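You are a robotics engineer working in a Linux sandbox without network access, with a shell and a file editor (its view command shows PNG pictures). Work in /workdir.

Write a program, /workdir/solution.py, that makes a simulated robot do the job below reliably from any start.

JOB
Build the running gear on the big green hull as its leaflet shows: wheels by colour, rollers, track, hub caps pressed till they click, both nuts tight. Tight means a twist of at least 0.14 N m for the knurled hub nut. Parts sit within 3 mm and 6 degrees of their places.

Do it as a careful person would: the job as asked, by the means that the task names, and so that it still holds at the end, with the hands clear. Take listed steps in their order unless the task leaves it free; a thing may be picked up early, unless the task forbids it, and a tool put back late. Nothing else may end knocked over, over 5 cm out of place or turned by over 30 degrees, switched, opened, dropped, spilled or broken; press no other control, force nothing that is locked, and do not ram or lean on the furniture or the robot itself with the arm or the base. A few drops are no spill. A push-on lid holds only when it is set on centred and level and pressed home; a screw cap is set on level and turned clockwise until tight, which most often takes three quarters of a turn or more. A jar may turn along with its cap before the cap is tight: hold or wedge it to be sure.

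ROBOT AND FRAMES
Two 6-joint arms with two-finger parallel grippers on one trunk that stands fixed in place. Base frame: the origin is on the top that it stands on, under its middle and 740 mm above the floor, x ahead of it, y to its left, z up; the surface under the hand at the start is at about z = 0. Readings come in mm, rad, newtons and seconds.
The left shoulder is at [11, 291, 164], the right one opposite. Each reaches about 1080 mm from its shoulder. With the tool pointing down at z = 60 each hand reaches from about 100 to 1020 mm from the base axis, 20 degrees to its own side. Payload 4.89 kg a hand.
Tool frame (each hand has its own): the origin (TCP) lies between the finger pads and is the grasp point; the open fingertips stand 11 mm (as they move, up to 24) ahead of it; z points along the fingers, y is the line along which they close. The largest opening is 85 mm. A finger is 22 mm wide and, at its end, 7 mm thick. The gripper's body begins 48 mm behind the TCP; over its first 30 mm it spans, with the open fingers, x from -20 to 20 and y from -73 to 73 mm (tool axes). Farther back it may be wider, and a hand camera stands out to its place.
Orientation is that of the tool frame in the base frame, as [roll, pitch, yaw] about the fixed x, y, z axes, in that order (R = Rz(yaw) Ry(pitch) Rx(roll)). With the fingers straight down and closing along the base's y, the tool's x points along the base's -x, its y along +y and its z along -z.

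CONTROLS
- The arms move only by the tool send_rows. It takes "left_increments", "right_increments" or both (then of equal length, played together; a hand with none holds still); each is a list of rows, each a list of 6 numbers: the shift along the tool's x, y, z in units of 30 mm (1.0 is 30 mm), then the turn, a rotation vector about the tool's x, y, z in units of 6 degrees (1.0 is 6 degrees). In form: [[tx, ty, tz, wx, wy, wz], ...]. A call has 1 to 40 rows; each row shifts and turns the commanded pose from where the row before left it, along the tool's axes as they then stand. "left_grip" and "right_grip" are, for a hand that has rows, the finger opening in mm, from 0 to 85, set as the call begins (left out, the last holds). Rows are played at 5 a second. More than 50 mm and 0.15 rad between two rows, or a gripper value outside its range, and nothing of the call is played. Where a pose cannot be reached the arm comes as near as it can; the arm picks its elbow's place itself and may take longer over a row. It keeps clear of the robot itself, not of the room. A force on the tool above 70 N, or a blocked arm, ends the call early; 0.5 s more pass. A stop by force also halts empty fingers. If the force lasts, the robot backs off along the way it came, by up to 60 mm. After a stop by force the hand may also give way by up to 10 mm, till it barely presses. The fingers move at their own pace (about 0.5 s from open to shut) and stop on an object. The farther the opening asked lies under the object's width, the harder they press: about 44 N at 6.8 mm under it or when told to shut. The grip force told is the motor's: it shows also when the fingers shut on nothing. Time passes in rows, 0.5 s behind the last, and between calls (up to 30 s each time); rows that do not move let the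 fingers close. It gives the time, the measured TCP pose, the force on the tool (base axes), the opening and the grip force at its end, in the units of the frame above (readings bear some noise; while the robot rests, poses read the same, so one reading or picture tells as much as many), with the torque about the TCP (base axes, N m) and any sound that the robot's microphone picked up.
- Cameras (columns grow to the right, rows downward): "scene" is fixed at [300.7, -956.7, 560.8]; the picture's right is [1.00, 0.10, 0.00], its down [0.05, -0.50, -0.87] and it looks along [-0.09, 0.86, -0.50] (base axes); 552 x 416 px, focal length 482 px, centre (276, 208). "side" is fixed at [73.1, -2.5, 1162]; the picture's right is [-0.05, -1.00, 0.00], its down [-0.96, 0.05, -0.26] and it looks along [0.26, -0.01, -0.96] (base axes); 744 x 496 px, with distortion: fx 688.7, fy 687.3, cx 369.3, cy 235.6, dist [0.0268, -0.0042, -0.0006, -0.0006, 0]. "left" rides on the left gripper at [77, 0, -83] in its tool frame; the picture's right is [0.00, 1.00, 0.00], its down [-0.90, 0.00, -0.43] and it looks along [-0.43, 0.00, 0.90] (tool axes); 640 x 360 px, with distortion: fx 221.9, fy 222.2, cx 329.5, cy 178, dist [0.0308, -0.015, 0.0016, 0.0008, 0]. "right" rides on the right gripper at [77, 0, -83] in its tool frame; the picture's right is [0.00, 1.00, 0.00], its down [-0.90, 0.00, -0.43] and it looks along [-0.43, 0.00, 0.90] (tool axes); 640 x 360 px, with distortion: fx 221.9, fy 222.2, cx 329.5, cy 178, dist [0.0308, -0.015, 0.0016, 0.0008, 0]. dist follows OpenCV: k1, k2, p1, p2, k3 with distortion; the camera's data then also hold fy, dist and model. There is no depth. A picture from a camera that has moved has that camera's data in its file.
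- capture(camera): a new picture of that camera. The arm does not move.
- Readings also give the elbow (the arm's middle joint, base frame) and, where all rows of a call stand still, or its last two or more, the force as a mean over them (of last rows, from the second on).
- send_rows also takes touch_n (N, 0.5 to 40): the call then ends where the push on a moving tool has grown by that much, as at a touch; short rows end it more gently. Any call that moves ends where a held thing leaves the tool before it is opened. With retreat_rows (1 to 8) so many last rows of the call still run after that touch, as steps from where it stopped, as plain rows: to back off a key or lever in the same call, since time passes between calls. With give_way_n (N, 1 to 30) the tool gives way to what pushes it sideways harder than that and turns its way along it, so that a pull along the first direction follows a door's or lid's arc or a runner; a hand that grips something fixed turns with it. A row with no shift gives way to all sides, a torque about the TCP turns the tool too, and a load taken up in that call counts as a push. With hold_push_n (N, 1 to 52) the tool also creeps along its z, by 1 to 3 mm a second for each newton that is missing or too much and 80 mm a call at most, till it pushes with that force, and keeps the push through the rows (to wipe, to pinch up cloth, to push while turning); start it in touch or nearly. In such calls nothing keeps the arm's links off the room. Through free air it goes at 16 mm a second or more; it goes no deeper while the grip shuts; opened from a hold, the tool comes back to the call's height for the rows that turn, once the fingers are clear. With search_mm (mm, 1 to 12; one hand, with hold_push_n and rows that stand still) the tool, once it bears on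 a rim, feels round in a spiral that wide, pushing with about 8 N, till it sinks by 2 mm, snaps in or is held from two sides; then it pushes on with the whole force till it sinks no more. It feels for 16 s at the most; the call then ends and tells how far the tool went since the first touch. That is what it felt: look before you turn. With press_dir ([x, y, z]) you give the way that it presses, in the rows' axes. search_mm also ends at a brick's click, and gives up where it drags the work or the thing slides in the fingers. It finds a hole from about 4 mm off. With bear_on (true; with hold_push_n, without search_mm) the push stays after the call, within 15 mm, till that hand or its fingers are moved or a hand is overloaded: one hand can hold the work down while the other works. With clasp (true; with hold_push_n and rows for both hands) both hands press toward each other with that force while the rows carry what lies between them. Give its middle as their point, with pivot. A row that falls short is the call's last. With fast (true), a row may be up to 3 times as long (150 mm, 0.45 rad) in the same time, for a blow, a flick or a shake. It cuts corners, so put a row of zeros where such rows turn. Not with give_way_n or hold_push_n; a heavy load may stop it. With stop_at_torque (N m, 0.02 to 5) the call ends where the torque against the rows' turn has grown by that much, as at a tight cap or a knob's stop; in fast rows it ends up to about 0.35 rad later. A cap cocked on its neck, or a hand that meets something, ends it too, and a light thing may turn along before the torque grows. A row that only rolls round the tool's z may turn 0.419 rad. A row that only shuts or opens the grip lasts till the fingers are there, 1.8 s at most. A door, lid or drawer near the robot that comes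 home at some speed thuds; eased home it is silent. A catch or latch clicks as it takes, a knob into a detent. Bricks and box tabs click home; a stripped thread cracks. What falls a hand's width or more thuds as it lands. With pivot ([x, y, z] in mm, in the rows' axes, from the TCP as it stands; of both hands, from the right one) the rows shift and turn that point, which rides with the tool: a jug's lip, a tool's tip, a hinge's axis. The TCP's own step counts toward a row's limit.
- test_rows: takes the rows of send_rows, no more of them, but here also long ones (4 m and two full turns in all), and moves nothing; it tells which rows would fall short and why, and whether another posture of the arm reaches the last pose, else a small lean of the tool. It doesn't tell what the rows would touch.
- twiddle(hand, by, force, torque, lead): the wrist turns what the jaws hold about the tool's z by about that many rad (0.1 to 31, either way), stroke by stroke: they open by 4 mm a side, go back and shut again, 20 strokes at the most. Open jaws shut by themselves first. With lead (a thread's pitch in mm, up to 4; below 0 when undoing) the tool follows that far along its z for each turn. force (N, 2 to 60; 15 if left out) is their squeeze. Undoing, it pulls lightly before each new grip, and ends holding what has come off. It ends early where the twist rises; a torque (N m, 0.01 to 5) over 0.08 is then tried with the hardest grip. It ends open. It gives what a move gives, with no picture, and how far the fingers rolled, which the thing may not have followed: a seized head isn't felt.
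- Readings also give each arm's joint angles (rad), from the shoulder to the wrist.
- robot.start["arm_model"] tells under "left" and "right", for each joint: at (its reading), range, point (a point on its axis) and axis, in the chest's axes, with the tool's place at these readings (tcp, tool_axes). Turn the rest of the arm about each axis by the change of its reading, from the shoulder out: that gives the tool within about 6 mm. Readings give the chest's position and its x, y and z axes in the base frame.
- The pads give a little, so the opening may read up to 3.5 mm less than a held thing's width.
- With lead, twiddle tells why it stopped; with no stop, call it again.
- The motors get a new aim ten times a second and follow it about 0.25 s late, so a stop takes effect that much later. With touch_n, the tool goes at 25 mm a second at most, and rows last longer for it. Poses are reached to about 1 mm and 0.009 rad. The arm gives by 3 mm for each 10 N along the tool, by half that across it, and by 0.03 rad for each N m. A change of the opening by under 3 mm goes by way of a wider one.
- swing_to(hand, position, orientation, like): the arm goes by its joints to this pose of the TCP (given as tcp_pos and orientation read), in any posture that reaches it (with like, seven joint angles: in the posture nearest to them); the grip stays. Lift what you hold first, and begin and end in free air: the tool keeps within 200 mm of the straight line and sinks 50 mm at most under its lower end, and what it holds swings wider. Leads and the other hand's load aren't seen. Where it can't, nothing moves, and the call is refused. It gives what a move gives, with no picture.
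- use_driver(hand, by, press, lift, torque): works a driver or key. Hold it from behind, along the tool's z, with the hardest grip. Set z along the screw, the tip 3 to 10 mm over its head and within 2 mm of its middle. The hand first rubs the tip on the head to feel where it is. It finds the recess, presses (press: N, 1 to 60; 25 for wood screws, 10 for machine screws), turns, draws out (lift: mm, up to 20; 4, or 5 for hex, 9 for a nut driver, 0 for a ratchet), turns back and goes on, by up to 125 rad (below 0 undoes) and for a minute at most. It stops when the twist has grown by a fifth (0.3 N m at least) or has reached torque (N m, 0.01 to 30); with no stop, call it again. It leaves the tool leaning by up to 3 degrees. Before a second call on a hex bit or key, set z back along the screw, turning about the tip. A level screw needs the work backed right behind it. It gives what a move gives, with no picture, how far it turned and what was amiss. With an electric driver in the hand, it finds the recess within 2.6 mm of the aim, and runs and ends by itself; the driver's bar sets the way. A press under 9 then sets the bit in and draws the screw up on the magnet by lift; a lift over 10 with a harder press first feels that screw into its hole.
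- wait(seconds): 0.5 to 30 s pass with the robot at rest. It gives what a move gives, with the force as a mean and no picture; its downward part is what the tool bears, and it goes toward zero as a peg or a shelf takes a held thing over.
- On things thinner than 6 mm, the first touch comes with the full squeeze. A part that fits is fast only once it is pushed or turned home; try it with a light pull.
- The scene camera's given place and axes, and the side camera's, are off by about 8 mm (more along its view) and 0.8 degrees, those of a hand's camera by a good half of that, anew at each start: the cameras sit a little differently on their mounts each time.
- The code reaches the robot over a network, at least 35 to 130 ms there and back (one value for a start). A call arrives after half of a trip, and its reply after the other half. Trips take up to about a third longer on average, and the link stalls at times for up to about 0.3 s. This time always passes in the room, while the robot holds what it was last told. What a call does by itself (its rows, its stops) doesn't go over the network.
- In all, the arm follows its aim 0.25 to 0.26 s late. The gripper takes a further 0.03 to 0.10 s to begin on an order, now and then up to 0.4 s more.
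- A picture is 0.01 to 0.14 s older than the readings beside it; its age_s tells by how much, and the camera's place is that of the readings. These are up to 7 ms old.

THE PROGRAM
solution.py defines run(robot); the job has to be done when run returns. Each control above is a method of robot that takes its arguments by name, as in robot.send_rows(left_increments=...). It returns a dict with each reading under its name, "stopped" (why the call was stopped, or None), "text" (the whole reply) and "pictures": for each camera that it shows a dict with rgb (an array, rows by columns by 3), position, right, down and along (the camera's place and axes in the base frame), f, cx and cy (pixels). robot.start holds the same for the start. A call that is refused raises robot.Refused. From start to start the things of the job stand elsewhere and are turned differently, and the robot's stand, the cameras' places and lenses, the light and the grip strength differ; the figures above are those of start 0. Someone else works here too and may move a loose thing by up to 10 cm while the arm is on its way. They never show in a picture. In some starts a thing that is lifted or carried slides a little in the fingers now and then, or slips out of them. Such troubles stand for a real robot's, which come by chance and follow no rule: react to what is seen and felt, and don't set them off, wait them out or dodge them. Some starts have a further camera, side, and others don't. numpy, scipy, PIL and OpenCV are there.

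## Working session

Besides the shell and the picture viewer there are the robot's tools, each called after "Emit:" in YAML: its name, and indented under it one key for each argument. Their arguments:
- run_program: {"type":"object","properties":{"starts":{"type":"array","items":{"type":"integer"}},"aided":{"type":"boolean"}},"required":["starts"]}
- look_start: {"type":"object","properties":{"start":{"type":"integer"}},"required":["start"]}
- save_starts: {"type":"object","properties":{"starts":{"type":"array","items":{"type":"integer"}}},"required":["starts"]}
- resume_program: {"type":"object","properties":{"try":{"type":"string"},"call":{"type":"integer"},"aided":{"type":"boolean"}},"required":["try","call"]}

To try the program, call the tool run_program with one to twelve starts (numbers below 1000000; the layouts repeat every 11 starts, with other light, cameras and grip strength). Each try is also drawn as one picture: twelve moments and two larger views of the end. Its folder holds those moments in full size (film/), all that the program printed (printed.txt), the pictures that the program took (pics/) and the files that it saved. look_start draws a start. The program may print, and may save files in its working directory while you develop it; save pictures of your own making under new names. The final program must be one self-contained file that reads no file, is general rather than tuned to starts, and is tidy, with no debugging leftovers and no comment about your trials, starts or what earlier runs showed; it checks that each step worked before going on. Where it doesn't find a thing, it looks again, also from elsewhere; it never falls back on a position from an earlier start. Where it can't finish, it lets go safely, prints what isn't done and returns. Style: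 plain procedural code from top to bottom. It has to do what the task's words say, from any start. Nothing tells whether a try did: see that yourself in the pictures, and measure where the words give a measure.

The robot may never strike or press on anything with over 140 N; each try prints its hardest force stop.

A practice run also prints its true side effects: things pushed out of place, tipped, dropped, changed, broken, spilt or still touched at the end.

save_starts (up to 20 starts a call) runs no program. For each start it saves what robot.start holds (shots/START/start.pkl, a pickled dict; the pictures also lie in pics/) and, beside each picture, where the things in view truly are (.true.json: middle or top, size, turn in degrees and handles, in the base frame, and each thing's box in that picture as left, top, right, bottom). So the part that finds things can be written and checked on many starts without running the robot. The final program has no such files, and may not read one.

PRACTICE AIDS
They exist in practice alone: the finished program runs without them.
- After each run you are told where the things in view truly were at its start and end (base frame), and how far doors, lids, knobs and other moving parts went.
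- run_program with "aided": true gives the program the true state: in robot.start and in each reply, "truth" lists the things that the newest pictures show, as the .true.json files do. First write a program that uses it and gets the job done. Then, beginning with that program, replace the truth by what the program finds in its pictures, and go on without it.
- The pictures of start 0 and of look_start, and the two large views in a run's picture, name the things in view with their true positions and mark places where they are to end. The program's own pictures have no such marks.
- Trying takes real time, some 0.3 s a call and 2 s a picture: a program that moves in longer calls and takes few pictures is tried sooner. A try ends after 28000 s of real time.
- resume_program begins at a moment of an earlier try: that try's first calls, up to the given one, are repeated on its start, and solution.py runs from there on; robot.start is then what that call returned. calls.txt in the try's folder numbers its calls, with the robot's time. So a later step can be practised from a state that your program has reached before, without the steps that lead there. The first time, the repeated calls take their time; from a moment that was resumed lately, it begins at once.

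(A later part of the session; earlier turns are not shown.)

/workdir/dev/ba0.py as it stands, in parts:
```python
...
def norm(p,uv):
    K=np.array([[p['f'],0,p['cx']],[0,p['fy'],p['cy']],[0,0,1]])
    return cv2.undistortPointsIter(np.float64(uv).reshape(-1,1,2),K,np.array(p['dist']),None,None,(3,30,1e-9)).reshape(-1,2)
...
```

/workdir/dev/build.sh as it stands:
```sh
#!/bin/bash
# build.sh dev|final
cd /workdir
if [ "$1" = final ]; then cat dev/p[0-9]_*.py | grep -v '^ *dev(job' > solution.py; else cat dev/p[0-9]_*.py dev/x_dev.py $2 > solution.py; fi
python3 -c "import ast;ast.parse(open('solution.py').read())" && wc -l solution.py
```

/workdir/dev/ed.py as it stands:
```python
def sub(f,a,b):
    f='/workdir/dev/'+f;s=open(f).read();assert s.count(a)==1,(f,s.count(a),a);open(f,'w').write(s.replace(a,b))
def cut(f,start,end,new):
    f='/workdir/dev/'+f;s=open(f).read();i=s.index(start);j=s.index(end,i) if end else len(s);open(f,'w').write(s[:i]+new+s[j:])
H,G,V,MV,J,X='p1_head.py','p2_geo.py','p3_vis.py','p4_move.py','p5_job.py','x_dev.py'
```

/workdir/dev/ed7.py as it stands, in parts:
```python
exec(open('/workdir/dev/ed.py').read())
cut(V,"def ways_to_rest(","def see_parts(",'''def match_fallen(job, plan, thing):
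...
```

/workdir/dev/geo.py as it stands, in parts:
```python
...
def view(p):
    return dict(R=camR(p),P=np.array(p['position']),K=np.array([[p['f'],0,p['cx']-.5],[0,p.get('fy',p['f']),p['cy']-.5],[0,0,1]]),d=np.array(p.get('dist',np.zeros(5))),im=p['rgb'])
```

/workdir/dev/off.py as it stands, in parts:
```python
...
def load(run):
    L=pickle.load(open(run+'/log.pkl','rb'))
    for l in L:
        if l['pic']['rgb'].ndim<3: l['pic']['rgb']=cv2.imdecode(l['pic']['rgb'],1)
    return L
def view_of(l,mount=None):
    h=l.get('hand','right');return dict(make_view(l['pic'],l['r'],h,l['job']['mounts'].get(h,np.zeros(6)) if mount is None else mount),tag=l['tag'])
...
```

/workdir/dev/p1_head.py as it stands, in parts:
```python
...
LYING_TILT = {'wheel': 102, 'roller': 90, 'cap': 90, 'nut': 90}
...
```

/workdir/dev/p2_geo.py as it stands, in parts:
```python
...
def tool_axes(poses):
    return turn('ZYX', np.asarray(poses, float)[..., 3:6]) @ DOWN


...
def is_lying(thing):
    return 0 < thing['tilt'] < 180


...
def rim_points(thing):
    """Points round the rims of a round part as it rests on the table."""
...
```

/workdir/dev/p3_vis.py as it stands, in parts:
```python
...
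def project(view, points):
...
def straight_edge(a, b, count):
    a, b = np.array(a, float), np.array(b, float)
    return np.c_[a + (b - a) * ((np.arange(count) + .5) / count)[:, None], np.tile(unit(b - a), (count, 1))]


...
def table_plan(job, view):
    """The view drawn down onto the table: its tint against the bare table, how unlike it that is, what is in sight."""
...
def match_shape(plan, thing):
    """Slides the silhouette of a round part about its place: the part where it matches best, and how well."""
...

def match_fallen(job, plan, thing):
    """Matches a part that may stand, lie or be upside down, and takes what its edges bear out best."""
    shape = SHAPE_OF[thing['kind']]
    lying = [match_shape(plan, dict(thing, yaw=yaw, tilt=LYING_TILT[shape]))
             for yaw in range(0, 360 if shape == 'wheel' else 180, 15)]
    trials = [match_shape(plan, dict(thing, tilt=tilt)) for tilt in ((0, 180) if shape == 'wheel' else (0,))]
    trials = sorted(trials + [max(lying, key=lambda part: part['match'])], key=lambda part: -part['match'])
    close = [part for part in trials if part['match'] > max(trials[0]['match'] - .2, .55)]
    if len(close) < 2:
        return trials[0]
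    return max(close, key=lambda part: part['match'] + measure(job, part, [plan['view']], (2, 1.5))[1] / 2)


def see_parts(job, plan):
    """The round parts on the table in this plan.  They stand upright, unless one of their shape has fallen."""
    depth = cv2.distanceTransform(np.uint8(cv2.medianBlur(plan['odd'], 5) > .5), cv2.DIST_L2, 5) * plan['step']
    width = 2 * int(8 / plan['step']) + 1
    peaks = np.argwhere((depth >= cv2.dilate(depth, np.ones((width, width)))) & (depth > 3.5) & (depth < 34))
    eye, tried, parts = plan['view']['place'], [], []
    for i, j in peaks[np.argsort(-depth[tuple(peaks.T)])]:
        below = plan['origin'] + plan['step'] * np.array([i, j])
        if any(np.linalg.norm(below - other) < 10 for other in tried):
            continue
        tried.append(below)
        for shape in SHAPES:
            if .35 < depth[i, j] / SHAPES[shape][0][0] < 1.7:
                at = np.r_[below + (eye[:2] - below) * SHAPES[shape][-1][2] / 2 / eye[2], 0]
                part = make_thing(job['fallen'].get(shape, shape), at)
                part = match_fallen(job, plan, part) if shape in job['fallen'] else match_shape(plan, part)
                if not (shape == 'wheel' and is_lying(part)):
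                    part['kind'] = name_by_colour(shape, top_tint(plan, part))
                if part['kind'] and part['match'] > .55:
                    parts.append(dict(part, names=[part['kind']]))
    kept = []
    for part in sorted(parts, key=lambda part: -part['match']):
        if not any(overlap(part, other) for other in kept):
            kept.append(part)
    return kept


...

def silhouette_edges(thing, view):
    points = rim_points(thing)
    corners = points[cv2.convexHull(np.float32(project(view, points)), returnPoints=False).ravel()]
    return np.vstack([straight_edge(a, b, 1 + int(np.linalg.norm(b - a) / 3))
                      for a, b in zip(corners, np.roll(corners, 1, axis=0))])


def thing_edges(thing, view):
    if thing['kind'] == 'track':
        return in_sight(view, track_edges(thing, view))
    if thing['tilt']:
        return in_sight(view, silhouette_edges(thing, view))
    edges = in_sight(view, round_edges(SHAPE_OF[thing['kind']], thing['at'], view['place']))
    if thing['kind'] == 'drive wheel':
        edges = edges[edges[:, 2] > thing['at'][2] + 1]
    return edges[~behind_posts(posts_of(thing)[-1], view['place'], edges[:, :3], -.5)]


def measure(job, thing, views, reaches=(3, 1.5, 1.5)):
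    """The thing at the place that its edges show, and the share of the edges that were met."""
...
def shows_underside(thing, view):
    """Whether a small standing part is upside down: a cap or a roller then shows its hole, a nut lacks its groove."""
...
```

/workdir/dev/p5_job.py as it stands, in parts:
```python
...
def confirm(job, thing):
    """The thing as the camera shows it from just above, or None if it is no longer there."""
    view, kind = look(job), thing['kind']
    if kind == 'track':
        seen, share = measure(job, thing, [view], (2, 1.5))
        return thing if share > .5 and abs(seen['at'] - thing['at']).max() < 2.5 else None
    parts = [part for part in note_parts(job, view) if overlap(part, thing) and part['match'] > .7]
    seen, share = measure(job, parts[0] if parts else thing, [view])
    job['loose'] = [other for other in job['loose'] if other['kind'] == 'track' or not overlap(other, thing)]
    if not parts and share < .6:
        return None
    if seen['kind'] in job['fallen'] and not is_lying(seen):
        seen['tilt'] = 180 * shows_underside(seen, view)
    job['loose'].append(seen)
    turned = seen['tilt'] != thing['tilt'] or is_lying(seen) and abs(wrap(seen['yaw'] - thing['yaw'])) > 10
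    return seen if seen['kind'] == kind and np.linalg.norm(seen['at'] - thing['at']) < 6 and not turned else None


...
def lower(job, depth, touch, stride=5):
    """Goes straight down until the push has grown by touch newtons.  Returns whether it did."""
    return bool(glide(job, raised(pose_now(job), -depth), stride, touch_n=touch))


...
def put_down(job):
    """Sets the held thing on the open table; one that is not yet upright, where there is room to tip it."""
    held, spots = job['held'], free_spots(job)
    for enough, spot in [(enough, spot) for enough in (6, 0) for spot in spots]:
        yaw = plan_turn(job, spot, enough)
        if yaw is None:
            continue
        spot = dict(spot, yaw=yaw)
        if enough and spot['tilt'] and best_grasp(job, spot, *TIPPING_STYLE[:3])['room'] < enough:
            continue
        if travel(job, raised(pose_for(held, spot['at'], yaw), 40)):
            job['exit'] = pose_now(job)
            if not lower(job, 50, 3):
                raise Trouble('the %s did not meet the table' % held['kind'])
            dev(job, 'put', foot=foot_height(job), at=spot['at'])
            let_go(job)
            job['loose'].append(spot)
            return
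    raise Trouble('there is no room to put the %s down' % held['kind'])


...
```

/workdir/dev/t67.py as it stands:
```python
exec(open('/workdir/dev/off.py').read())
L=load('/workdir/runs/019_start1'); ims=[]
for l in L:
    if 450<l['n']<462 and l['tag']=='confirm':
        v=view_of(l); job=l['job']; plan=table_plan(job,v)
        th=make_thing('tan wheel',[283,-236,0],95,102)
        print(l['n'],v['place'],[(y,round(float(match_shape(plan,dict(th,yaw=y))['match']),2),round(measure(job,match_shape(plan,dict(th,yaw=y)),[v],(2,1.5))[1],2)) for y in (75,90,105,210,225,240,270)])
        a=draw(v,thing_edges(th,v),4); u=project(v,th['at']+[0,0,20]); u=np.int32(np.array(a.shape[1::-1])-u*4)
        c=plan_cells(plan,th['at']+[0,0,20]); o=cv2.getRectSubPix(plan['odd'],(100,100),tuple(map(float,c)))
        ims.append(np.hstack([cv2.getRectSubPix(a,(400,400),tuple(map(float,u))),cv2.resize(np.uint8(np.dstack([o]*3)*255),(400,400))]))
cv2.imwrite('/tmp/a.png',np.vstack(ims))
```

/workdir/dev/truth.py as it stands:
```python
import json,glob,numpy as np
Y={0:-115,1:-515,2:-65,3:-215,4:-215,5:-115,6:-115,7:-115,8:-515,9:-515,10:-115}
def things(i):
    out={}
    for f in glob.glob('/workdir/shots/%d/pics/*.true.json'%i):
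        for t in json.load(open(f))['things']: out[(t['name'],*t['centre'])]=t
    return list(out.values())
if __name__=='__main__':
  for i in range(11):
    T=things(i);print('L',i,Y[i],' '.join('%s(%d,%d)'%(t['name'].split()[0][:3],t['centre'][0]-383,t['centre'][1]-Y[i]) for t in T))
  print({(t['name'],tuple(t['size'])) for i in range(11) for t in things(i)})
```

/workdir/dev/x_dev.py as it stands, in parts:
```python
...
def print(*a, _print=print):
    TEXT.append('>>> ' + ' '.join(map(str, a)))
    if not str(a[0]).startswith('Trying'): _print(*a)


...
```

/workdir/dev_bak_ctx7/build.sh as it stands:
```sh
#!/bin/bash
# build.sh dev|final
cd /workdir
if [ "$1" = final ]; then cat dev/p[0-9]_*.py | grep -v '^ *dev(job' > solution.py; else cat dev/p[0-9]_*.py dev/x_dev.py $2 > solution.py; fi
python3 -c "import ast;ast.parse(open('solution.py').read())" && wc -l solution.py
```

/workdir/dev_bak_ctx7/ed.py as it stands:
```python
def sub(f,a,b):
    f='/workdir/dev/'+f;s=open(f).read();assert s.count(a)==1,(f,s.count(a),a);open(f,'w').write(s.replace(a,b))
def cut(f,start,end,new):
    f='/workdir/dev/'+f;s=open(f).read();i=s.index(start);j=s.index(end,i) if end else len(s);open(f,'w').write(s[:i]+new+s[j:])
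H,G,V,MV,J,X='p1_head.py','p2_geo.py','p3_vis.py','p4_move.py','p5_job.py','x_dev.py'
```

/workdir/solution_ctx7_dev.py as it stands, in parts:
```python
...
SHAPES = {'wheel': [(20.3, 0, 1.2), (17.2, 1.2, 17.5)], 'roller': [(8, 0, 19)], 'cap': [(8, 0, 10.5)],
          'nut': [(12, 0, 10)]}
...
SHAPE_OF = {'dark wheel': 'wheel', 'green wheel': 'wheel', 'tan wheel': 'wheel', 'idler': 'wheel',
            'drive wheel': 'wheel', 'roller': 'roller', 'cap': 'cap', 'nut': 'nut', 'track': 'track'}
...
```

View /tmp/a.png

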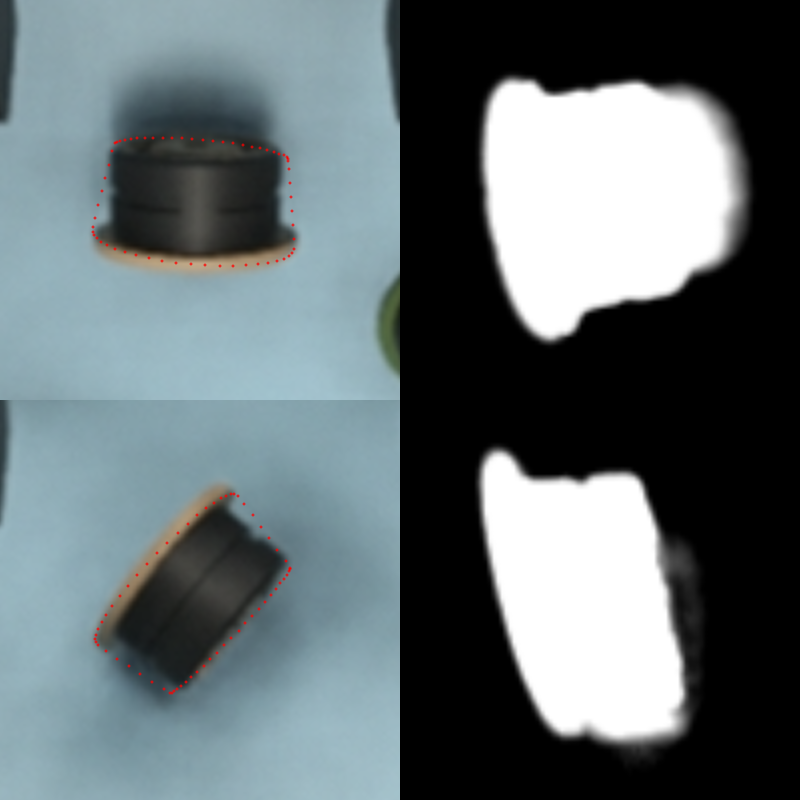

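```bash
cd /workdir; cat > /tmp/e.py <<'EOF'
exec(open('/workdir/dev/ed.py').read())
cut(V,"def silhouette_edges","def thing_edges",'''def silhouette_edges(thing, view):
    """The outline that the cylinders of a round part have together in a view."""
    cylinders, edges = np.split(rim_points(thing), len(SHAPES[SHAPE_OF[thing['kind']]])), []
    outlines = [cv2.convexHull(np.float32(project(view, points))) for points in cylinders]
    for points in cylinders:
        corners = points[cv2.convexHull(np.float32(project(view, points)), returnPoints=False).ravel()]
        edges += [straight_edge(a, b, 1 + int(np.linalg.norm(b - a) / 3))
                  for a, b in zip(corners, np.roll(corners, 1, axis=0))]
    edges = np.vstack(edges)
    return edges[[all(cv2.pointPolygonTest(outline, tuple(pixel), True) < .3 for outline in outlines)
                  for pixel in project(view, edges[:, :3])]]


''')
cut(V,"def match_fallen","def see_parts",'''def match_fallen(job, plan, thing):
    """Matches a part that may stand, lie or be upside down, and takes what its edges bear out best."""
    shape = SHAPE_OF[thing['kind']]
    postures = [(0, 0)] + [(yaw, LYING_TILT[shape]) for yaw in range(0, 180, 15)]
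    if shape == 'wheel':
        postures += [(yaw + 180, tilt or 180) for yaw, tilt in postures]
    trials = [match_shape(plan, dict(thing, yaw=yaw, tilt=tilt)) for yaw, tilt in postures]
    trials.sort(key=lambda part: -part['match'])
    close = [part for part in trials if part['match'] > max(trials[0]['match'] - .2, .55)]
    close = [part for rank, part in enumerate(close) if rank < 6 or not is_lying(part)]
    if len(close) < 2:
        return trials[0]
    return max(close, key=lambda part: part['match'] + measure(job, part, [plan['view']], (2, 1.5))[1])


''')
sub(J,"if not lower(job, 50, 3):","if not lower(job, 50, 3, 2):")
EOF
python3 /tmp/e.py; python3 dev/t67.py
cat > dev/t68.py <<'EOF'
exec(open('/workdir/dev/off.py').read())
cv2.setNumThreads(1); np.set_printoptions(precision=1)
KEY={'wheel':('road','idle','toot'),'roller':('retu',),'cap':('hub ',),'nut':()}
for run in sys.argv[1:]:
  for l in load('/workdir/runs/'+run):
    if l['tag']=='confirm' and l['truth']:
        v=view_of(l); job=l['job']; aim=v['pose'][:3]+85*tool_axes(v['pose'])[:,2]
        T=[t for t in l['truth'] if np.linalg.norm(t['centre'][:2]-aim[:2])<22 and t['name'][:4]!='moul']
        if not T or 510<l['n']<590 and run.endswith('1'): continue
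        t=T[0]; t0=time.time(); plan=table_plan(job,v); parts=[p for p in see_parts(job,plan) if np.linalg.norm(p['at'][:2]-t['centre'][:2])<15]; dt=time.time()-t0; o=''
        for p in parts:
            m,share=measure(job,p,[v]); und=not m['tilt'] and SHAPE_OF[m['kind']]!='wheel' and shows_underside(m,v)
            o+=' | %s %d%s y%.0f m%.2f s%.2f %s'%(m['kind'],m['tilt'],'U'*int(und),m['yaw'],m['match'],share,m['at'][:2]-t['centre'][:2])
        print(run[-1],l['n'],t['name'][:4],t['tilt'],(t['yaw']+90)%360 if 20<t['tilt']<160 else '',o,'%.0fs'%dt)
EOF
(python3 dev/t68.py 019_start0 019_start3 > /tmp/o1 2>&1 &  python3 dev/t68.py 019_start1 >/tmp/o2 2>&1; wait); cat /tmp/o1 /tmp/o2
```

```text
454 [ 266.27 -168.02  181.35] [(75, 0.51, np.float64(0.44)), (90, 0.62, np.float64(0.43)), (105, 0.68, np.float64(0.62)), (210, 0.66, np.float64(0.41)), (225, 0.76, np.float64(0.47)), (240, 0.71, np.float64(0.4)), (270, 0.68, np.float64(0.49))]
460 [ 342.96 -175.03  174.32] [(75, 0.62, np.float64(0.31)), (90, 0.74, np.float64(0.71)), (105, 0.72, np.float64(0.44)), (210, 0.55, np.float64(0.41)), (225, 0.56, np.float64(0.32)), (240, 0.55, np.float64(0.28)), (270, 0.62, np.float64(0.24))]
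0 283 retu 90 220.0  | roller 90 y40 m0.97 s1.00 [1.1 0.5] 10s
0 303 retu 180   | roller 0U y0 m0.89 s0.68 [ 2. -0.] 12s
0 309 retu 180   9s
0 330 retu 90 220.0  | roller 90 y42 m0.97 s1.00 [-0.1  0.3] 9s
0 335 retu 90 220.0  | roller 90 y40 m0.97 s0.95 [0.1 0. ] 7s
0 348 retu 0   | roller 0 y0 m0.94 s0.96 [1.6 0.2] 10s
0 379 road 102 62.0  | green wheel 102 y251 m0.86 s0.80 [-0.4 -0.3] 8s
0 417 road 102 62.0  | green wheel 102 y251 m0.94 s1.00 [-0.4  0.3] 9s
0 435 road 102 208.0  | green wheel 102 y36 m0.75 s0.78 [2.  0.5] 11s
0 455 road 0   | green wheel 0 y0 m0.98 s0.70 [ 0.4 -0. ] 11s
0 490 road 0   | tan wheel 0 y0 m0.96 s0.95 [0.3 0.2] 9s
3 253 retu 90 118.0  | roller 90 y121 m0.90 s0.89 [0.1 0.4] 6s
3 296 retu 90 109.0  | roller 90 y107 m0.92 s0.92 [ 0.1 -0.1] 7s
3 301 retu 90 109.0  | roller 90 y107 m0.93 s0.84 [-0.1  0.1] 6s
3 314 retu 0   | roller 0 y-0 m0.97 s0.87 [0.3 0. ] 9s
3 349 idle 180   | idler 180 y180 m0.80 s0.64 [-0.7 -0.2] 8s
3 365 idle 102 207.0  | idler 102 y42 m0.81 s0.82 [1.2 0.2] 8s
3 385 idle 0   | idler 0 y0 m0.97 s0.65 [0.3 0.3] 12s
3 418 toot 0   | drive wheel 0 y0 m0.80 s0.61 [0.5 1.3] 8s
1 181 hub  180   | cap 0U y0 m0.97 s0.88 [ 1.6 -0.4] 12s
1 186 hub  180   | cap 0U y-0 m0.93 s0.90 [-0.4 -0.5] 7s
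1 208 hub  90 70.0  | cap 90 y74 m0.92 s0.94 [ 0.6 -0.2] 4s
1 224 hub  0   | cap 0 y0 m0.95 s0.80 [-1.   0.1] 11s
1 256 retu 90 250.0  | roller 90 y69 m0.95 s0.74 [-0.4  1.4] 6s
1 295 retu 90 76.0  | roller 90 y78 m0.90 s0.87 [0.5 0.3] 7s
1 313 retu 0   | roller 0 y-0 m0.95 s0.84 [ 1.  -0.4] 9s
1 348 road 180   | green wheel 180 y180 m0.78 s0.88 [ 0.2 -0.6] 10s
1 353 road 180   | green wheel 180 y180 m0.91 s0.52 [-0.2 -0.8] 7s
1 393 road 0   | green wheel 0 y-0 m0.89 s0.64 [0.2 0.4] 9s
1 398 road 0   | green wheel 0 y0 m0.92 s0.58 [0.3 0.4] 9s
1 433 road 180   | tan wheel 180 y180 m0.79 s0.79 [-1.4  0.1] 9s
1 454 road 102 95.0  | tan wheel 102 y227 m0.76 s0.44 [0.5 1.6] 6s
1 460 road 102 95.0  | tan wheel 102 y98 m0.72 s0.70 [-0.1 -0.9] 8s
1 466 road 102 95.0  | tan wheel 102 y344 m0.71 s0.46 [-1.7  3.5] 5s
1 472 road 102 95.0  | tan wheel 102 y98 m0.78 s0.62 [-0.3 -1.4] 11s
1 478 road 102 95.0  | dark wheel 180 y180 m0.75 s0.52 [-1.6  0.9] 6s
1 484 road 102 95.0  | tan wheel 102 y98 m0.72 s0.59 [-0.1 -1.3] 9s
1 490 road 102 95.0  | dark wheel 180 y180 m0.74 s0.54 [-1.8  0.7] 6s
1 497 road 102 95.0  | tan wheel 102 y98 m0.78 s0.71 [-0.2 -1. ] 9s
1 505 road 102 95.0  | tan wheel 102 y232 m0.77 s0.41 [1.1 2.2] 8s
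1 593 road 0   | tan wheel 0 y-0 m0.81 s0.76 [-0.2  0.6] 3s
```

```bash
cd /workdir; cat > /tmp/e.py <<'EOF'
exec(open('/workdir/dev/ed.py').read())
sub(J,"""    seen, share = measure(job, parts[0] if parts else thing, [view])
""","""    guesses = parts[:1] if parts and not is_lying(thing) else parts[:1] + [thing]
    seen, share = max((measure(job, guess, [view]) for guess in guesses), key=lambda fit: fit[1])
""")
EOF
python3 /tmp/e.py; cat > dev/t69.py <<'EOF'
exec(open('/workdir/dev/off.py').read())
for l in load('/workdir/runs/019_start1'):
    if l['n'] in (454,466,478,490,505):
        v=view_of(l); job=l['job']; th=[t for t in job['loose'] if np.linalg.norm(t['at'][:2]-[283,-236])<10][0]
        m,s=measure(job,th,[v]); print(th['at'],th['yaw'],m['at'],m['yaw'],s)
EOF
python3 dev/t69.py; dev/build.sh dev
```

```text
[ 283.28 -235.1     0.  ] 100.0 [ 282.21 -234.82    0.  ] 98.04428267334043 0.6417910447761194
[ 282.95 -236.95    0.  ] 97.24948684149913 [ 282.7  -237.28    0.  ] 101.13778952816139 0.6764705882352942
[ 282.74 -237.43    0.  ] 97.89238764300991 [ 282.66 -237.07    0.  ] 101.08608191725108 0.6470588235294118
[ 282.9  -237.35    0.  ] 97.96096141461366 [ 282.89 -236.99    0.  ] 98.4263302717229 0.6911764705882353
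[ 282.73 -236.99    0.  ] 97.28758969252661 [ 283.05 -236.86    0.  ] 98.6417901064531 0.6764705882352942
1807 solution.py
```

Emit:
run_program:
  starts: [45,46,47,48,49,50,51,52,53,54,55,56]

```text
start 45: the program ran to its end; ended at 1069 s after 550 calls; force stops 0; side effects: none; picture: runs/020_start45/film.png
truly, at the start (base frame, mm): road wheel middle [174.0, -258.0, 10.0], turned -92.0 degrees; road wheel middle [149.0, -183.0, 10.0], turned 165.0 degrees; road wheel middle [290.0, -205.0, 10.0], turned -90.0 degrees; road wheel middle [417.0, -253.0, 10.0], turned -98.0 degrees; road wheel middle [353.0, -265.0, 10.0], turned -92.0 degrees; road wheel middle [151.0, -93.0, 10.0], turned 59.0 degrees; idler wheel middle [547.0, -252.0, 10.0], turned 2.0 degrees; toothed drive wheel middle [423.0, -100.0, 10.0], turned -159.0 degrees; return roller middle [304.0, -746.0, 10.0], turned -95.0 degrees; return roller middle [405.0, -804.0, 10.0], turned -21.0 degrees; return roller middle [362.0, -763.0, 10.0], turned -28.0 degrees; moulded track middle [240.0, -513.0, 9.0], turned -91.0 degrees; hub cap middle [155.0, -633.0, 6.0], turned -171.0 degrees; hub cap middle [96.0, -771.0, 6.0], turned -124.0 degrees; hub cap middle [150.0, -726.0, 6.0], turned 95.0 degrees; hub cap middle [278.0, -810.0, 6.0], turned 69.0 degrees
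truly, at the end (base frame, mm): road wheel middle [384.0, -540.0, 162.0], turned -92.0 degrees; road wheel middle [383.0, -591.0, 162.0], turned 110.0 degrees; road wheel middle [383.0, -489.0, 162.0], turned -140.0 degrees; road wheel middle [383.0, -386.0, 162.0], turned -38.0 degrees; road wheel middle [383.0, -438.0, 162.0], turned -1.0 degrees; road wheel middle [383.0, -642.0, 162.0], turned 115.0 degrees; idler wheel middle [405.0, -341.0, 162.0], turned 62.0 degrees; toothed drive wheel middle [406.0, -688.0, 162.0], turned -177.0 degrees; return roller middle [414.0, -616.0, 162.0], turned -95.0 degrees; return roller middle [414.0, -412.0, 162.0], turned -23.0 degrees; return roller middle [414.0, -514.0, 162.0], turned 40.0 degrees; moulded track middle [394.0, -514.0, 163.0], turned -90.0 degrees; hub cap middle [384.0, -642.0, 178.0], turned -151.0 degrees; hub cap middle [383.0, -591.0, 178.0], turned -103.0 degrees; hub cap middle [383.0, -438.0, 178.0], turned 115.0 degrees; hub cap middle [384.0, -540.0, 178.0], turned 89.0 degrees
The running gear is built.

start 46: the program ran to its end; ended at 1135 s after 620 calls; force stops 0; side effects: none; picture: runs/020_start46/film.png
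truly, at the start (base frame, mm): road wheel middle [337.0, 353.0, 10.0], turned -117.0 degrees; road wheel middle [270.0, 194.0, 10.0], turned -112.0 degrees; road wheel middle [456.0, 357.0, 10.0], turned 38.0 degrees; road wheel middle [432.0, 208.0, 10.0], turned 54.0 degrees; road wheel middle [349.0, 215.0, 10.0], turned -85.0 degrees; road wheel middle [170.0, 207.0, 10.0], turned -77.0 degrees; idler wheel middle [621.0, 209.0, 10.0], turned 142.0 degrees; toothed drive wheel middle [612.0, 280.0, 10.0], turned -71.0 degrees; return roller middle [303.0, -274.0, 10.0], turned -170.0 degrees; return roller middle [495.0, -262.0, 10.0], turned 109.0 degrees; return roller middle [447.0, -414.0, 10.0], turned -164.0 degrees; moulded track middle [207.0, -57.0, 9.0], turned 67.0 degrees; hub cap middle [233.0, -282.0, 6.0], turned 139.0 degrees; hub cap middle [286.0, -365.0, 6.0], turned 23.0 degrees; hub cap middle [191.0, -411.0, 6.0], turned 162.0 degrees; hub cap middle [440.0, -373.0, 6.0], turned -65.0 degrees
truly, at the end (base frame, mm): road wheel middle [383.0, 62.0, 162.0], turned -57.0 degrees; road wheel middle [383.0, 11.0, 162.0], turned -62.0 degrees; road wheel middle [383.0, -40.0, 162.0], turned -12.0 degrees; road wheel middle [383.0, -91.0, 162.0], turned 104.0 degrees; road wheel middle [383.0, -142.0, 162.0], turned -136.0 degrees; road wheel middle [383.0, -193.0, 162.0], turned -7.0 degrees; idler wheel middle [405.0, 108.0, 162.0], turned -108.0 degrees; toothed drive wheel middle [405.0, -239.0, 162.0], turned -91.0 degrees; return roller middle [414.0, 37.0, 162.0], turned -171.0 degrees; return roller middle [413.0, -167.0, 162.0], turned 168.0 degrees; return roller middle [414.0, -66.0, 162.0], turned -115.0 degrees; moulded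 track middle [394.0, -66.0, 163.0], turned -90.0 degrees; hub cap middle [383.0, -91.0, 178.0], turned 159.0 degrees; hub cap middle [382.0, -142.0, 178.0], turned 43.0 degrees; hub cap middle [382.0, -193.0, 178.0], turned 172.0 degrees; hub cap middle [383.0, 63.0, 178.0], turned -65.0 degrees
The running gear is built.

start 47: the program ran to its end; ended at 1259 s after 590 calls; force stops 0; side effects: none; picture: runs/020_start47/film.png
truly, at the start (base frame, mm): road wheel middle [484.0, 120.0, 10.0], turned 138.0 degrees; road wheel middle [284.0, -18.0, 10.0], turned 129.0 degrees; road wheel middle [380.0, 125.0, 10.0], turned -103.0 degrees; road wheel middle [428.0, 48.0, 10.0], turned -12.0 degrees; road wheel middle [264.0, 84.0, 10.0], turned -108.0 degrees; road wheel middle [186.0, 133.0, 10.0], turned -162.0 degrees; idler wheel middle [562.0, 77.0, 10.0], turned -130.0 degrees; toothed drive wheel middle [488.0, 202.0, 10.0], turned -131.0 degrees; return roller middle [437.0, -462.0, 10.0], turned -74.0 degrees; return roller middle [385.0, -467.0, 10.0], turned -72.0 degrees; return roller middle [501.0, -597.0, 10.0], turned 71.0 degrees; moulded track middle [175.0, -201.0, 9.0], turned 84.0 degrees; hub cap middle [279.0, -450.0, 6.0], turned 27.0 degrees; hub cap middle [222.0, -431.0, 6.0], turned -14.0 degrees; hub cap middle [370.0, -548.0, 6.0], turned -149.0 degrees; hub cap middle [254.0, -314.0, 6.0], turned 72.0 degrees
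truly, at the end (base frame, mm): road wheel middle [383.0, -87.0, 162.0], turned 159.0 degrees; road wheel middle [383.0, -138.0, 162.0], turned 178.0 degrees; road wheel middle [382.0, -343.0, 162.0], turned -52.0 degrees; road wheel middle [383.0, -241.0, 162.0], turned 8.0 degrees; road wheel middle [382.0, -292.0, 162.0], turned -159.0 degrees; road wheel middle [383.0, -189.0, 162.0], turned 148.0 degrees; idler wheel middle [405.0, -42.0, 162.0], turned -70.0 degrees; toothed drive wheel middle [404.0, -389.0, 162.0], turned -150.0 degrees; return roller middle [414.0, -215.0, 162.0], turned -134.0 degrees; return roller middle [413.0, -317.0, 162.0], turned -112.0 degrees; return roller middle [414.0, -113.0, 162.0], turned 71.0 degrees; moulded track middle [393.0, -215.0, 163.0], turned -90.0 degrees; hub cap middle [383.0, -240.0, 178.0], turned 47.0 degrees; hub cap middle [382.0, -292.0, 178.0], turned 6.0 degrees; hub cap middle [383.0, -138.0, 178.0], turned -129.0 degrees; hub cap middle [382.0, -343.0, 178.0], turned 92.0 degrees
The running gear is built.

start 48: the program ran to its end; ended at 1136 s after 593 calls; force stops 0; side effects: none; picture: runs/020_start48/film.png
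truly, at the start (base frame, mm): road wheel middle [334.0, 166.0, 10.0], turned -85.0 degrees; road wheel middle [242.0, 67.0, 10.0], turned -119.0 degrees; road wheel middle [472.0, 131.0, 10.0], turned 86.0 degrees; road wheel middle [431.0, 56.0, 10.0], turned 9.0 degrees; road wheel middle [334.0, 47.0, 10.0], turned 140.0 degrees; road wheel middle [171.0, 117.0, 10.0], turned -90.0 degrees; idler wheel middle [636.0, 89.0, 10.0], turned -11.0 degrees; toothed drive wheel middle [575.0, 177.0, 10.0], turned 29.0 degrees; return roller middle [516.0, -379.0, 10.0], turned -88.0 degrees; return roller middle [390.0, -538.0, 10.0], turned -84.0 degrees; return roller middle [385.0, -491.0, 10.0], turned 8.0 degrees; moulded track middle [262.0, -200.0, 9.0], turned -98.0 degrees; hub cap middle [310.0, -501.0, 6.0], turned -112.0 degrees; hub cap middle [165.0, -390.0, 6.0], turned 151.0 degrees; hub cap middle [120.0, -534.0, 6.0], turned 63.0 degrees; hub cap middle [277.0, -458.0, 6.0], turned -124.0 degrees
truly, at the end (base frame, mm): road wheel middle [383.0, -88.0, 162.0], turned -65.0 degrees; road wheel middle [383.0, -139.0, 162.0], turned -69.0 degrees; road wheel middle [383.0, -344.0, 162.0], turned 136.0 degrees; road wheel middle [383.0, -242.0, 162.0], turned 59.0 degrees; road wheel middle [383.0, -293.0, 162.0], turned 90.0 degrees; road wheel middle [383.0, -190.0, 162.0], turned -140.0 degrees; idler wheel middle [405.0, -43.0, 162.0], turned 29.0 degrees; toothed drive wheel middle [404.0, -389.0, 162.0], turned 6.0 degrees; return roller middle [414.0, -318.0, 162.0], turned -87.0 degrees; return roller middle [414.0, -114.0, 162.0], turned -55.0 degrees; return roller middle [413.0, -216.0, 162.0], turned 8.0 degrees; moulded track middle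 [394.0, -217.0, 163.0], turned -90.0 degrees; hub cap middle [383.0, -88.0, 178.0], turned -102.0 degrees; hub cap middle [382.0, -344.0, 178.0], turned -119.0 degrees; hub cap middle [383.0, -292.0, 178.0], turned 113.0 degrees; hub cap middle [383.0, -190.0, 178.0], turned -104.0 degrees
The running gear is built.

start 49: the program ran to its end; ended at 1060 s after 570 calls; force stops 0; side effects: none; picture: runs/020_start49/film.png
truly, at the start (base frame, mm): road wheel middle [317.0, 239.0, 10.0], turned 42.0 degrees; road wheel middle [194.0, 151.0, 10.0], turned -58.0 degrees; road wheel middle [455.0, 290.0, 10.0], turned -102.0 degrees; road wheel middle [500.0, 142.0, 10.0], turned 178.0 degrees; road wheel middle [447.0, 204.0, 10.0], turned -104.0 degrees; road wheel middle [272.0, 159.0, 10.0], turned 66.0 degrees; idler wheel middle [648.0, 159.0, 10.0], turned 34.0 degrees; toothed drive wheel middle [545.0, 269.0, 10.0], turned 180.0 degrees; return roller middle [454.0, -383.0, 10.0], turned -157.0 degrees; return roller middle [503.0, -317.0, 10.0], turned -57.0 degrees; return roller middle [466.0, -434.0, 10.0], turned 31.0 degrees; moulded track middle [207.0, -88.0, 9.0], turned -110.0 degrees; hub cap middle [270.0, -343.0, 6.0], turned -155.0 degrees; hub cap middle [406.0, -444.0, 6.0], turned -128.0 degrees; hub cap middle [188.0, -376.0, 6.0], turned 62.0 degrees; hub cap middle [311.0, -352.0, 6.0], turned 60.0 degrees
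truly, at the end (base frame, mm): road wheel middle [383.0, 13.0, 162.0], turned 142.0 degrees; road wheel middle [383.0, -192.0, 162.0], turned -107.0 degrees; road wheel middle [383.0, -90.0, 162.0], turned -152.0 degrees; road wheel middle [383.0, -141.0, 162.0], turned -122.0 degrees; road wheel middle [383.0, -39.0, 162.0], turned -56.0 degrees; road wheel middle [383.0, -243.0, 162.0], turned 116.0 degrees; idler wheel middle [405.0, 58.0, 162.0], turned 84.0 degrees; toothed drive wheel middle [405.0, -289.0, 162.0], turned 171.0 degrees; return roller middle [413.0, -115.0, 162.0], turned -157.0 degrees; return roller middle [414.0, -217.0, 162.0], turned -17.0 degrees; return roller middle [414.0, -14.0, 162.0], turned 61.0 degrees; moulded track middle [393.0, -116.0, 163.0], turned -90.0 degrees; hub cap middle [383.0, -141.0, 178.0], turned -135.0 degrees; hub cap middle [383.0, 13.0, 178.0], turned -128.0 degrees; hub cap middle [382.0, -243.0, 178.0], turned 62.0 degrees; hub cap middle [383.0, -90.0, 178.0], turned 80.0 degrees
The running gear is built.

start 50: the program ran to its end; ended at 1116 s after 599 calls; force stops 0; side effects: none; picture: runs/020_start50/film.png
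truly, at the start (base frame, mm): road wheel middle [333.0, 226.0, 10.0], turned -97.0 degrees; road wheel middle [110.0, 72.0, 10.0], turned -10.0 degrees; road wheel middle [341.0, 329.0, 10.0], turned -83.0 degrees; road wheel middle [456.0, 179.0, 10.0], turned -7.0 degrees; road wheel middle [290.0, 159.0, 10.0], turned -81.0 degrees; road wheel middle [221.0, 218.0, 10.0], turned -112.0 degrees; idler wheel middle [594.0, 165.0, 10.0], turned -93.0 degrees; toothed drive wheel middle [451.0, 278.0, 10.0], turned 96.0 degrees; return roller middle [496.0, -319.0, 10.0], turned 0.0 degrees; return roller middle [442.0, -369.0, 10.0], turned -86.0 degrees; return roller middle [453.0, -478.0, 10.0], turned -36.0 degrees; moulded track middle [273.0, -90.0, 9.0], turned -90.0 degrees; hub cap middle [170.0, -256.0, 6.0], turned -2.0 degrees; hub cap middle [264.0, -332.0, 6.0], turned -174.0 degrees; hub cap middle [248.0, -397.0, 6.0], turned -172.0 degrees; hub cap middle [226.0, -313.0, 6.0], turned 41.0 degrees
truly, at the end (base frame, mm): road wheel middle [383.0, 13.0, 162.0], turned -79.0 degrees; road wheel middle [382.0, -192.0, 162.0], turned -70.0 degrees; road wheel middle [383.0, -89.0, 162.0], turned 146.0 degrees; road wheel middle [383.0, -140.0, 162.0], turned 43.0 degrees; road wheel middle [383.0, -38.0, 162.0], turned -41.0 degrees; road wheel middle [382.0, -243.0, 162.0], turned -114.0 degrees; idler wheel middle [405.0, 58.0, 162.0], turned -16.0 degrees; toothed drive wheel middle [404.0, -288.0, 162.0], turned 79.0 degrees; return roller middle [413.0, -217.0, 162.0], turned 128.0 degrees; return roller middle [413.0, -115.0, 162.0], turned -155.0 degrees; return roller middle [414.0, -13.0, 162.0], turned -36.0 degrees; moulded track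 middle [394.0, -114.0, 163.0], turned -90.0 degrees; hub cap middle [382.0, -140.0, 178.0], turned -34.0 degrees; hub cap middle [383.0, -89.0, 178.0], turned -153.0 degrees; hub cap middle [382.0, -243.0, 178.0], turned -152.0 degrees; hub cap middle [382.0, -192.0, 178.0], turned 40.0 degrees
The running gear is built.

start 51: the program ran to its end; ended at 1129 s after 623 calls; force stops 0; side effects: none; picture: runs/020_start51/film.png
truly, at the start (base frame, mm): road wheel middle [356.0, 316.0, 10.0], turned -175.0 degrees; road wheel middle [216.0, 155.0, 10.0], turned -74.0 degrees; road wheel middle [405.0, 230.0, 10.0], turned -87.0 degrees; road wheel middle [514.0, 49.0, 10.0], turned -175.0 degrees; road wheel middle [325.0, 177.0, 10.0], turned 105.0 degrees; road wheel middle [127.0, 210.0, 10.0], turned -127.0 degrees; idler wheel middle [490.0, 163.0, 10.0], turned -66.0 degrees; toothed drive wheel middle [589.0, 198.0, 10.0], turned -69.0 degrees; return roller middle [392.0, -356.0, 10.0], turned 33.0 degrees; return roller middle [378.0, -442.0, 10.0], turned -131.0 degrees; return roller middle [480.0, -424.0, 10.0], turned -62.0 degrees; moulded track middle [280.0, -114.0, 9.0], turned -92.0 degrees; hub cap middle [206.0, -292.0, 6.0], turned -64.0 degrees; hub cap middle [250.0, -437.0, 6.0], turned -126.0 degrees; hub cap middle [177.0, -434.0, 6.0], turned -167.0 degrees; hub cap middle [261.0, -369.0, 6.0], turned 63.0 degrees
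truly, at the end (base frame, mm): road wheel middle [383.0, 12.0, 162.0], turned 175.0 degrees; road wheel middle [383.0, -193.0, 162.0], turned -114.0 degrees; road wheel middle [383.0, -90.0, 162.0], turned -137.0 degrees; road wheel middle [383.0, -142.0, 162.0], turned 148.0 degrees; road wheel middle [383.0, -39.0, 162.0], turned 155.0 degrees; road wheel middle [382.0, -244.0, 162.0], turned -37.0 degrees; idler wheel middle [405.0, 57.0, 162.0], turned -46.0 degrees; toothed drive wheel middle [404.0, -289.0, 162.0], turned -160.0 degrees; return roller middle [414.0, -218.0, 162.0], turned -37.0 degrees; return roller middle [414.0, -14.0, 162.0], turned -129.0 degrees; return roller middle [414.0, -116.0, 162.0], turned -81.0 degrees; moulded track middle [394.0, -116.0, 163.0], turned -90.0 degrees; hub cap middle [383.0, -141.0, 178.0], turned -83.0 degrees; hub cap middle [382.0, -193.0, 178.0], turned -106.0 degrees; hub cap middle [382.0, -244.0, 178.0], turned -57.0 degrees; hub cap middle [383.0, -90.0, 178.0], turned 83.0 degrees
The running gear is built.

start 52: the program ran to its end; ended at 1082 s after 591 calls; force stops 0; side effects: none; picture: runs/020_start52/film.png
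truly, at the start (base frame, mm): road wheel middle [343.0, -170.0, 10.0], turned -99.0 degrees; road wheel middle [190.0, -289.0, 10.0], turned -76.0 degrees; road wheel middle [417.0, -146.0, 10.0], turned -115.0 degrees; road wheel middle [434.0, -225.0, 10.0], turned -102.0 degrees; road wheel middle [300.0, -233.0, 10.0], turned -87.0 degrees; road wheel middle [225.0, -163.0, 10.0], turned 20.0 degrees; idler wheel middle [561.0, -201.0, 10.0], turned -78.0 degrees; toothed drive wheel middle [485.0, -73.0, 10.0], turned 65.0 degrees; return roller middle [467.0, -809.0, 10.0], turned -56.0 degrees; return roller middle [284.0, -774.0, 10.0], turned 167.0 degrees; return roller middle [491.0, -874.0, 10.0], turned 27.0 degrees; moulded track middle [273.0, -477.0, 9.0], turned -91.0 degrees; hub cap middle [125.0, -779.0, 6.0], turned 50.0 degrees; hub cap middle [194.0, -847.0, 6.0], turned 156.0 degrees; hub cap middle [265.0, -857.0, 6.0], turned -122.0 degrees; hub cap middle [283.0, -736.0, 6.0], turned 140.0 degrees
truly, at the end (base frame, mm): road wheel middle [384.0, -387.0, 162.0], turned -81.0 degrees; road wheel middle [383.0, -591.0, 162.0], turned 3.0 degrees; road wheel middle [382.0, -643.0, 162.0], turned -76.0 degrees; road wheel middle [383.0, -540.0, 162.0], turned -51.0 degrees; road wheel middle [383.0, -438.0, 162.0], turned -57.0 degrees; road wheel middle [383.0, -489.0, 162.0], turned -31.0 degrees; idler wheel middle [406.0, -342.0, 162.0], turned -59.0 degrees; toothed drive wheel middle [404.0, -688.0, 162.0], turned 84.0 degrees; return roller middle [414.0, -515.0, 162.0], turned -56.0 degrees; return roller middle [414.0, -413.0, 162.0], turned -134.0 degrees; return roller middle [414.0, -617.0, 162.0], turned 27.0 degrees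; moulded track middle [395.0, -514.0, 163.0], turned -90.0 degrees; hub cap middle [383.0, -489.0, 178.0], turned 72.0 degrees; hub cap middle [382.0, -592.0, 178.0], turned 175.0 degrees; hub cap middle [382.0, -643.0, 178.0], turned -103.0 degrees; hub cap middle [383.0, -438.0, 178.0], turned 159.0 degrees
The running gear is built.

start 53: the program ran to its end; ended at 1104 s after 578 calls; force stops 0; side effects: none; picture: runs/020_start53/film.png
truly, at the start (base frame, mm): road wheel middle [336.0, -140.0, 10.0], turned 16.0 degrees; road wheel middle [268.0, -223.0, 10.0], turned -109.0 degrees; road wheel middle [470.0, -93.0, 10.0], turned 40.0 degrees; road wheel middle [504.0, -232.0, 10.0], turned -105.0 degrees; road wheel middle [353.0, -252.0, 10.0], turned -1.0 degrees; road wheel middle [128.0, -181.0, 10.0], turned 34.0 degrees; idler wheel middle [678.0, -252.0, 10.0], turned -51.0 degrees; toothed drive wheel middle [573.0, -176.0, 10.0], turned -74.0 degrees; return roller middle [295.0, -740.0, 10.0], turned 135.0 degrees; return roller middle [396.0, -790.0, 10.0], turned -100.0 degrees; return roller middle [448.0, -864.0, 10.0], turned 138.0 degrees; moulded track middle [231.0, -496.0, 9.0], turned -94.0 degrees; hub cap middle [148.0, -715.0, 6.0], turned 65.0 degrees; hub cap middle [238.0, -813.0, 6.0], turned -54.0 degrees; hub cap middle [105.0, -843.0, 6.0], turned 95.0 degrees; hub cap middle [314.0, -624.0, 6.0], turned 41.0 degrees
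truly, at the end (base frame, mm): road wheel middle [383.0, -541.0, 162.0], turned 66.0 degrees; road wheel middle [383.0, -592.0, 162.0], turned -160.0 degrees; road wheel middle [383.0, -490.0, 162.0], turned -11.0 degrees; road wheel middle [384.0, -388.0, 162.0], turned -21.0 degrees; road wheel middle [383.0, -439.0, 162.0], turned 49.0 degrees; road wheel middle [383.0, -643.0, 162.0], turned 83.0 degrees; idler wheel middle [406.0, -342.0, 162.0], turned -152.0 degrees; toothed drive wheel middle [404.0, -689.0, 162.0], turned -94.0 degrees; return roller middle [414.0, -414.0, 162.0], turned 134.0 degrees; return roller middle [414.0, -617.0, 162.0], turned -100.0 degrees; return roller middle [414.0, -516.0, 162.0], turned 139.0 degrees; moulded track middle [394.0, -515.0, 163.0], turned -90.0 degrees; hub cap middle [383.0, -541.0, 178.0], turned 85.0 degrees; hub cap middle [383.0, -490.0, 178.0], turned -34.0 degrees; hub cap middle [383.0, -592.0, 178.0], turned 115.0 degrees; hub cap middle [382.0, -643.0, 178.0], turned 60.0 degrees
The running gear is built.

start 54: the program ran to its end; ended at 1089 s after 587 calls; force stops 0; side effects: none; picture: runs/020_start54/film.png
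truly, at the start (base frame, mm): road wheel middle [340.0, 254.0, 10.0], turned -104.0 degrees; road wheel middle [64.0, 99.0, 10.0], turned -136.0 degrees; road wheel middle [329.0, 338.0, 10.0], turned -105.0 degrees; road wheel middle [400.0, 164.0, 10.0], turned -77.0 degrees; road wheel middle [227.0, 147.0, 10.0], turned -94.0 degrees; road wheel middle [137.0, 162.0, 10.0], turned -31.0 degrees; idler wheel middle [532.0, 153.0, 10.0], turned -79.0 degrees; toothed drive wheel middle [577.0, 224.0, 10.0], turned 53.0 degrees; return roller middle [510.0, -287.0, 10.0], turned -83.0 degrees; return roller middle [435.0, -429.0, 10.0], turned -87.0 degrees; return roller middle [479.0, -374.0, 10.0], turned 7.0 degrees; moulded track middle [191.0, -190.0, 9.0], turned -98.0 degrees; hub cap middle [294.0, -171.0, 6.0], turned -176.0 degrees; hub cap middle [313.0, -337.0, 6.0], turned 58.0 degrees; hub cap middle [275.0, -415.0, 6.0], turned -108.0 degrees; hub cap middle [318.0, -243.0, 6.0], turned 126.0 degrees
truly, at the end (base frame, mm): road wheel middle [383.0, 12.0, 162.0], turned -94.0 degrees; road wheel middle [383.0, -192.0, 162.0], turned -66.0 degrees; road wheel middle [384.0, -244.0, 162.0], turned 106.0 degrees; road wheel middle [383.0, -141.0, 162.0], turned -27.0 degrees; road wheel middle [383.0, -39.0, 162.0], turned -44.0 degrees; road wheel middle [383.0, -90.0, 162.0], turned -81.0 degrees; idler wheel middle [404.0, 58.0, 162.0], turned -39.0 degrees; toothed drive wheel middle [406.0, -289.0, 162.0], turned 0.0 degrees; return roller middle [414.0, -217.0, 162.0], turned 173.0 degrees; return roller middle [414.0, -13.0, 162.0], turned -87.0 degrees; return roller middle [414.0, -115.0, 162.0], turned 5.0 degrees; moulded track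 middle [394.0, -115.0, 163.0], turned -90.0 degrees; hub cap middle [383.0, -90.0, 178.0], turned -156.0 degrees; hub cap middle [383.0, -39.0, 178.0], turned 78.0 degrees; hub cap middle [383.0, -141.0, 178.0], turned -88.0 degrees; hub cap middle [383.0, -243.0, 178.0], turned 145.0 degrees
The running gear is built.

start 55: the program ran to its end; ended at 1285 s after 683 calls; force stops 0; side effects: none; picture: runs/020_start55/film.png
truly, at the start (base frame, mm): road wheel middle [337.0, 326.0, 10.0], turned -165.0 degrees; road wheel middle [141.0, 126.0, 10.0], turned -51.0 degrees; road wheel middle [432.0, 238.0, 10.0], turned 128.0 degrees; road wheel middle [507.0, 42.0, 10.0], turned 69.0 degrees; road wheel middle [318.0, 162.0, 10.0], turned -13.0 degrees; road wheel middle [166.0, 268.0, 10.0], turned 171.0 degrees; idler wheel middle [445.0, 160.0, 10.0], turned 135.0 degrees; toothed drive wheel middle [591.0, 237.0, 10.0], turned -69.0 degrees; return roller middle [480.0, -253.0, 10.0], turned -127.0 degrees; return roller middle [448.0, -438.0, 10.0], turned 99.0 degrees; return roller middle [433.0, -383.0, 10.0], turned 131.0 degrees; moulded track middle [225.0, -117.0, 9.0], turned -78.0 degrees; hub cap middle [182.0, -341.0, 6.0], turned -177.0 degrees; hub cap middle [231.0, -378.0, 6.0], turned -57.0 degrees; hub cap middle [270.0, -403.0, 6.0], turned -145.0 degrees; hub cap middle [312.0, -361.0, 6.0], turned -91.0 degrees
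truly, at the end (base frame, mm): road wheel middle [384.0, 12.0, 162.0], turned 14.0 degrees; road wheel middle [383.0, -192.0, 162.0], turned -101.0 degrees; road wheel middle [383.0, -90.0, 162.0], turned 78.0 degrees; road wheel middle [383.0, -141.0, 162.0], turned 121.0 degrees; road wheel middle [384.0, -39.0, 162.0], turned 24.0 degrees; road wheel middle [382.0, -244.0, 162.0], turned -130.0 degrees; idler wheel middle [406.0, 57.0, 162.0], turned 157.0 degrees; toothed drive wheel middle [404.0, -289.0, 162.0], turned -131.0 degrees; return roller middle [413.0, -218.0, 162.0], turned -146.0 degrees; return roller middle [415.0, -14.0, 162.0], turned 99.0 degrees; return roller middle [414.0, -116.0, 162.0], turned 111.0 degrees; moulded track middle [394.0, -115.0, 163.0], turned -90.0 degrees; hub cap middle [383.0, -192.0, 178.0], turned -179.0 degrees; hub cap middle [383.0, -141.0, 178.0], turned -37.0 degrees; hub cap middle [383.0, -90.0, 178.0], turned -125.0 degrees; hub cap middle [384.0, -39.0, 178.0], turned -71.0 degrees
The running gear is built.

start 56: the program ran to its end; ended at 1032 s after 558 calls; force stops 0; side effects: none; picture: runs/020_start56/film.png
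truly, at the start (base frame, mm): road wheel middle [174.0, -258.0, 10.0], turned -92.0 degrees; road wheel middle [149.0, -183.0, 10.0], turned 165.0 degrees; road wheel middle [290.0, -205.0, 10.0], turned -90.0 degrees; road wheel middle [417.0, -253.0, 10.0], turned -98.0 degrees; road wheel middle [353.0, -265.0, 10.0], turned -92.0 degrees; road wheel middle [151.0, -93.0, 10.0], turned 59.0 degrees; idler wheel middle [547.0, -252.0, 10.0], turned 2.0 degrees; toothed drive wheel middle [423.0, -100.0, 10.0], turned -159.0 degrees; return roller middle [304.0, -746.0, 10.0], turned -95.0 degrees; return roller middle [405.0, -804.0, 10.0], turned -21.0 degrees; return roller middle [362.0, -763.0, 10.0], turned -28.0 degrees; moulded track middle [240.0, -513.0, 9.0], turned -91.0 degrees; hub cap middle [155.0, -633.0, 6.0], turned -171.0 degrees; hub cap middle [96.0, -771.0, 6.0], turned -124.0 degrees; hub cap middle [151.0, -726.0, 6.0], turned 95.0 degrees; hub cap middle [279.0, -810.0, 6.0], turned 69.0 degrees
truly, at the end (base frame, mm): road wheel middle [383.0, -540.0, 162.0], turned -102.0 degrees; road wheel middle [383.0, -591.0, 162.0], turned 115.0 degrees; road wheel middle [383.0, -489.0, 162.0], turned -139.0 degrees; road wheel middle [383.0, -386.0, 162.0], turned -108.0 degrees; road wheel middle [383.0, -438.0, 162.0], turned -2.0 degrees; road wheel middle [383.0, -642.0, 162.0], turned 108.0 degrees; idler wheel middle [405.0, -341.0, 162.0], turned 60.0 degrees; toothed drive wheel middle [405.0, -688.0, 162.0], turned -179.0 degrees; return roller middle [414.0, -412.0, 162.0], turned -96.0 degrees; return roller middle [414.0, -616.0, 162.0], turned -22.0 degrees; return roller middle [414.0, -514.0, 162.0], turned -68.0 degrees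; moulded track middle [393.0, -513.0, 163.0], turned -90.0 degrees; hub cap middle [383.0, -643.0, 178.0], turned -142.0 degrees; hub cap middle [383.0, -540.0, 178.0], turned -103.0 degrees; hub cap middle [383.0, -438.0, 178.0], turned 116.0 degrees; hub cap middle [383.0, -489.0, 178.0], turned 89.0 degrees
The running gear is built.
```

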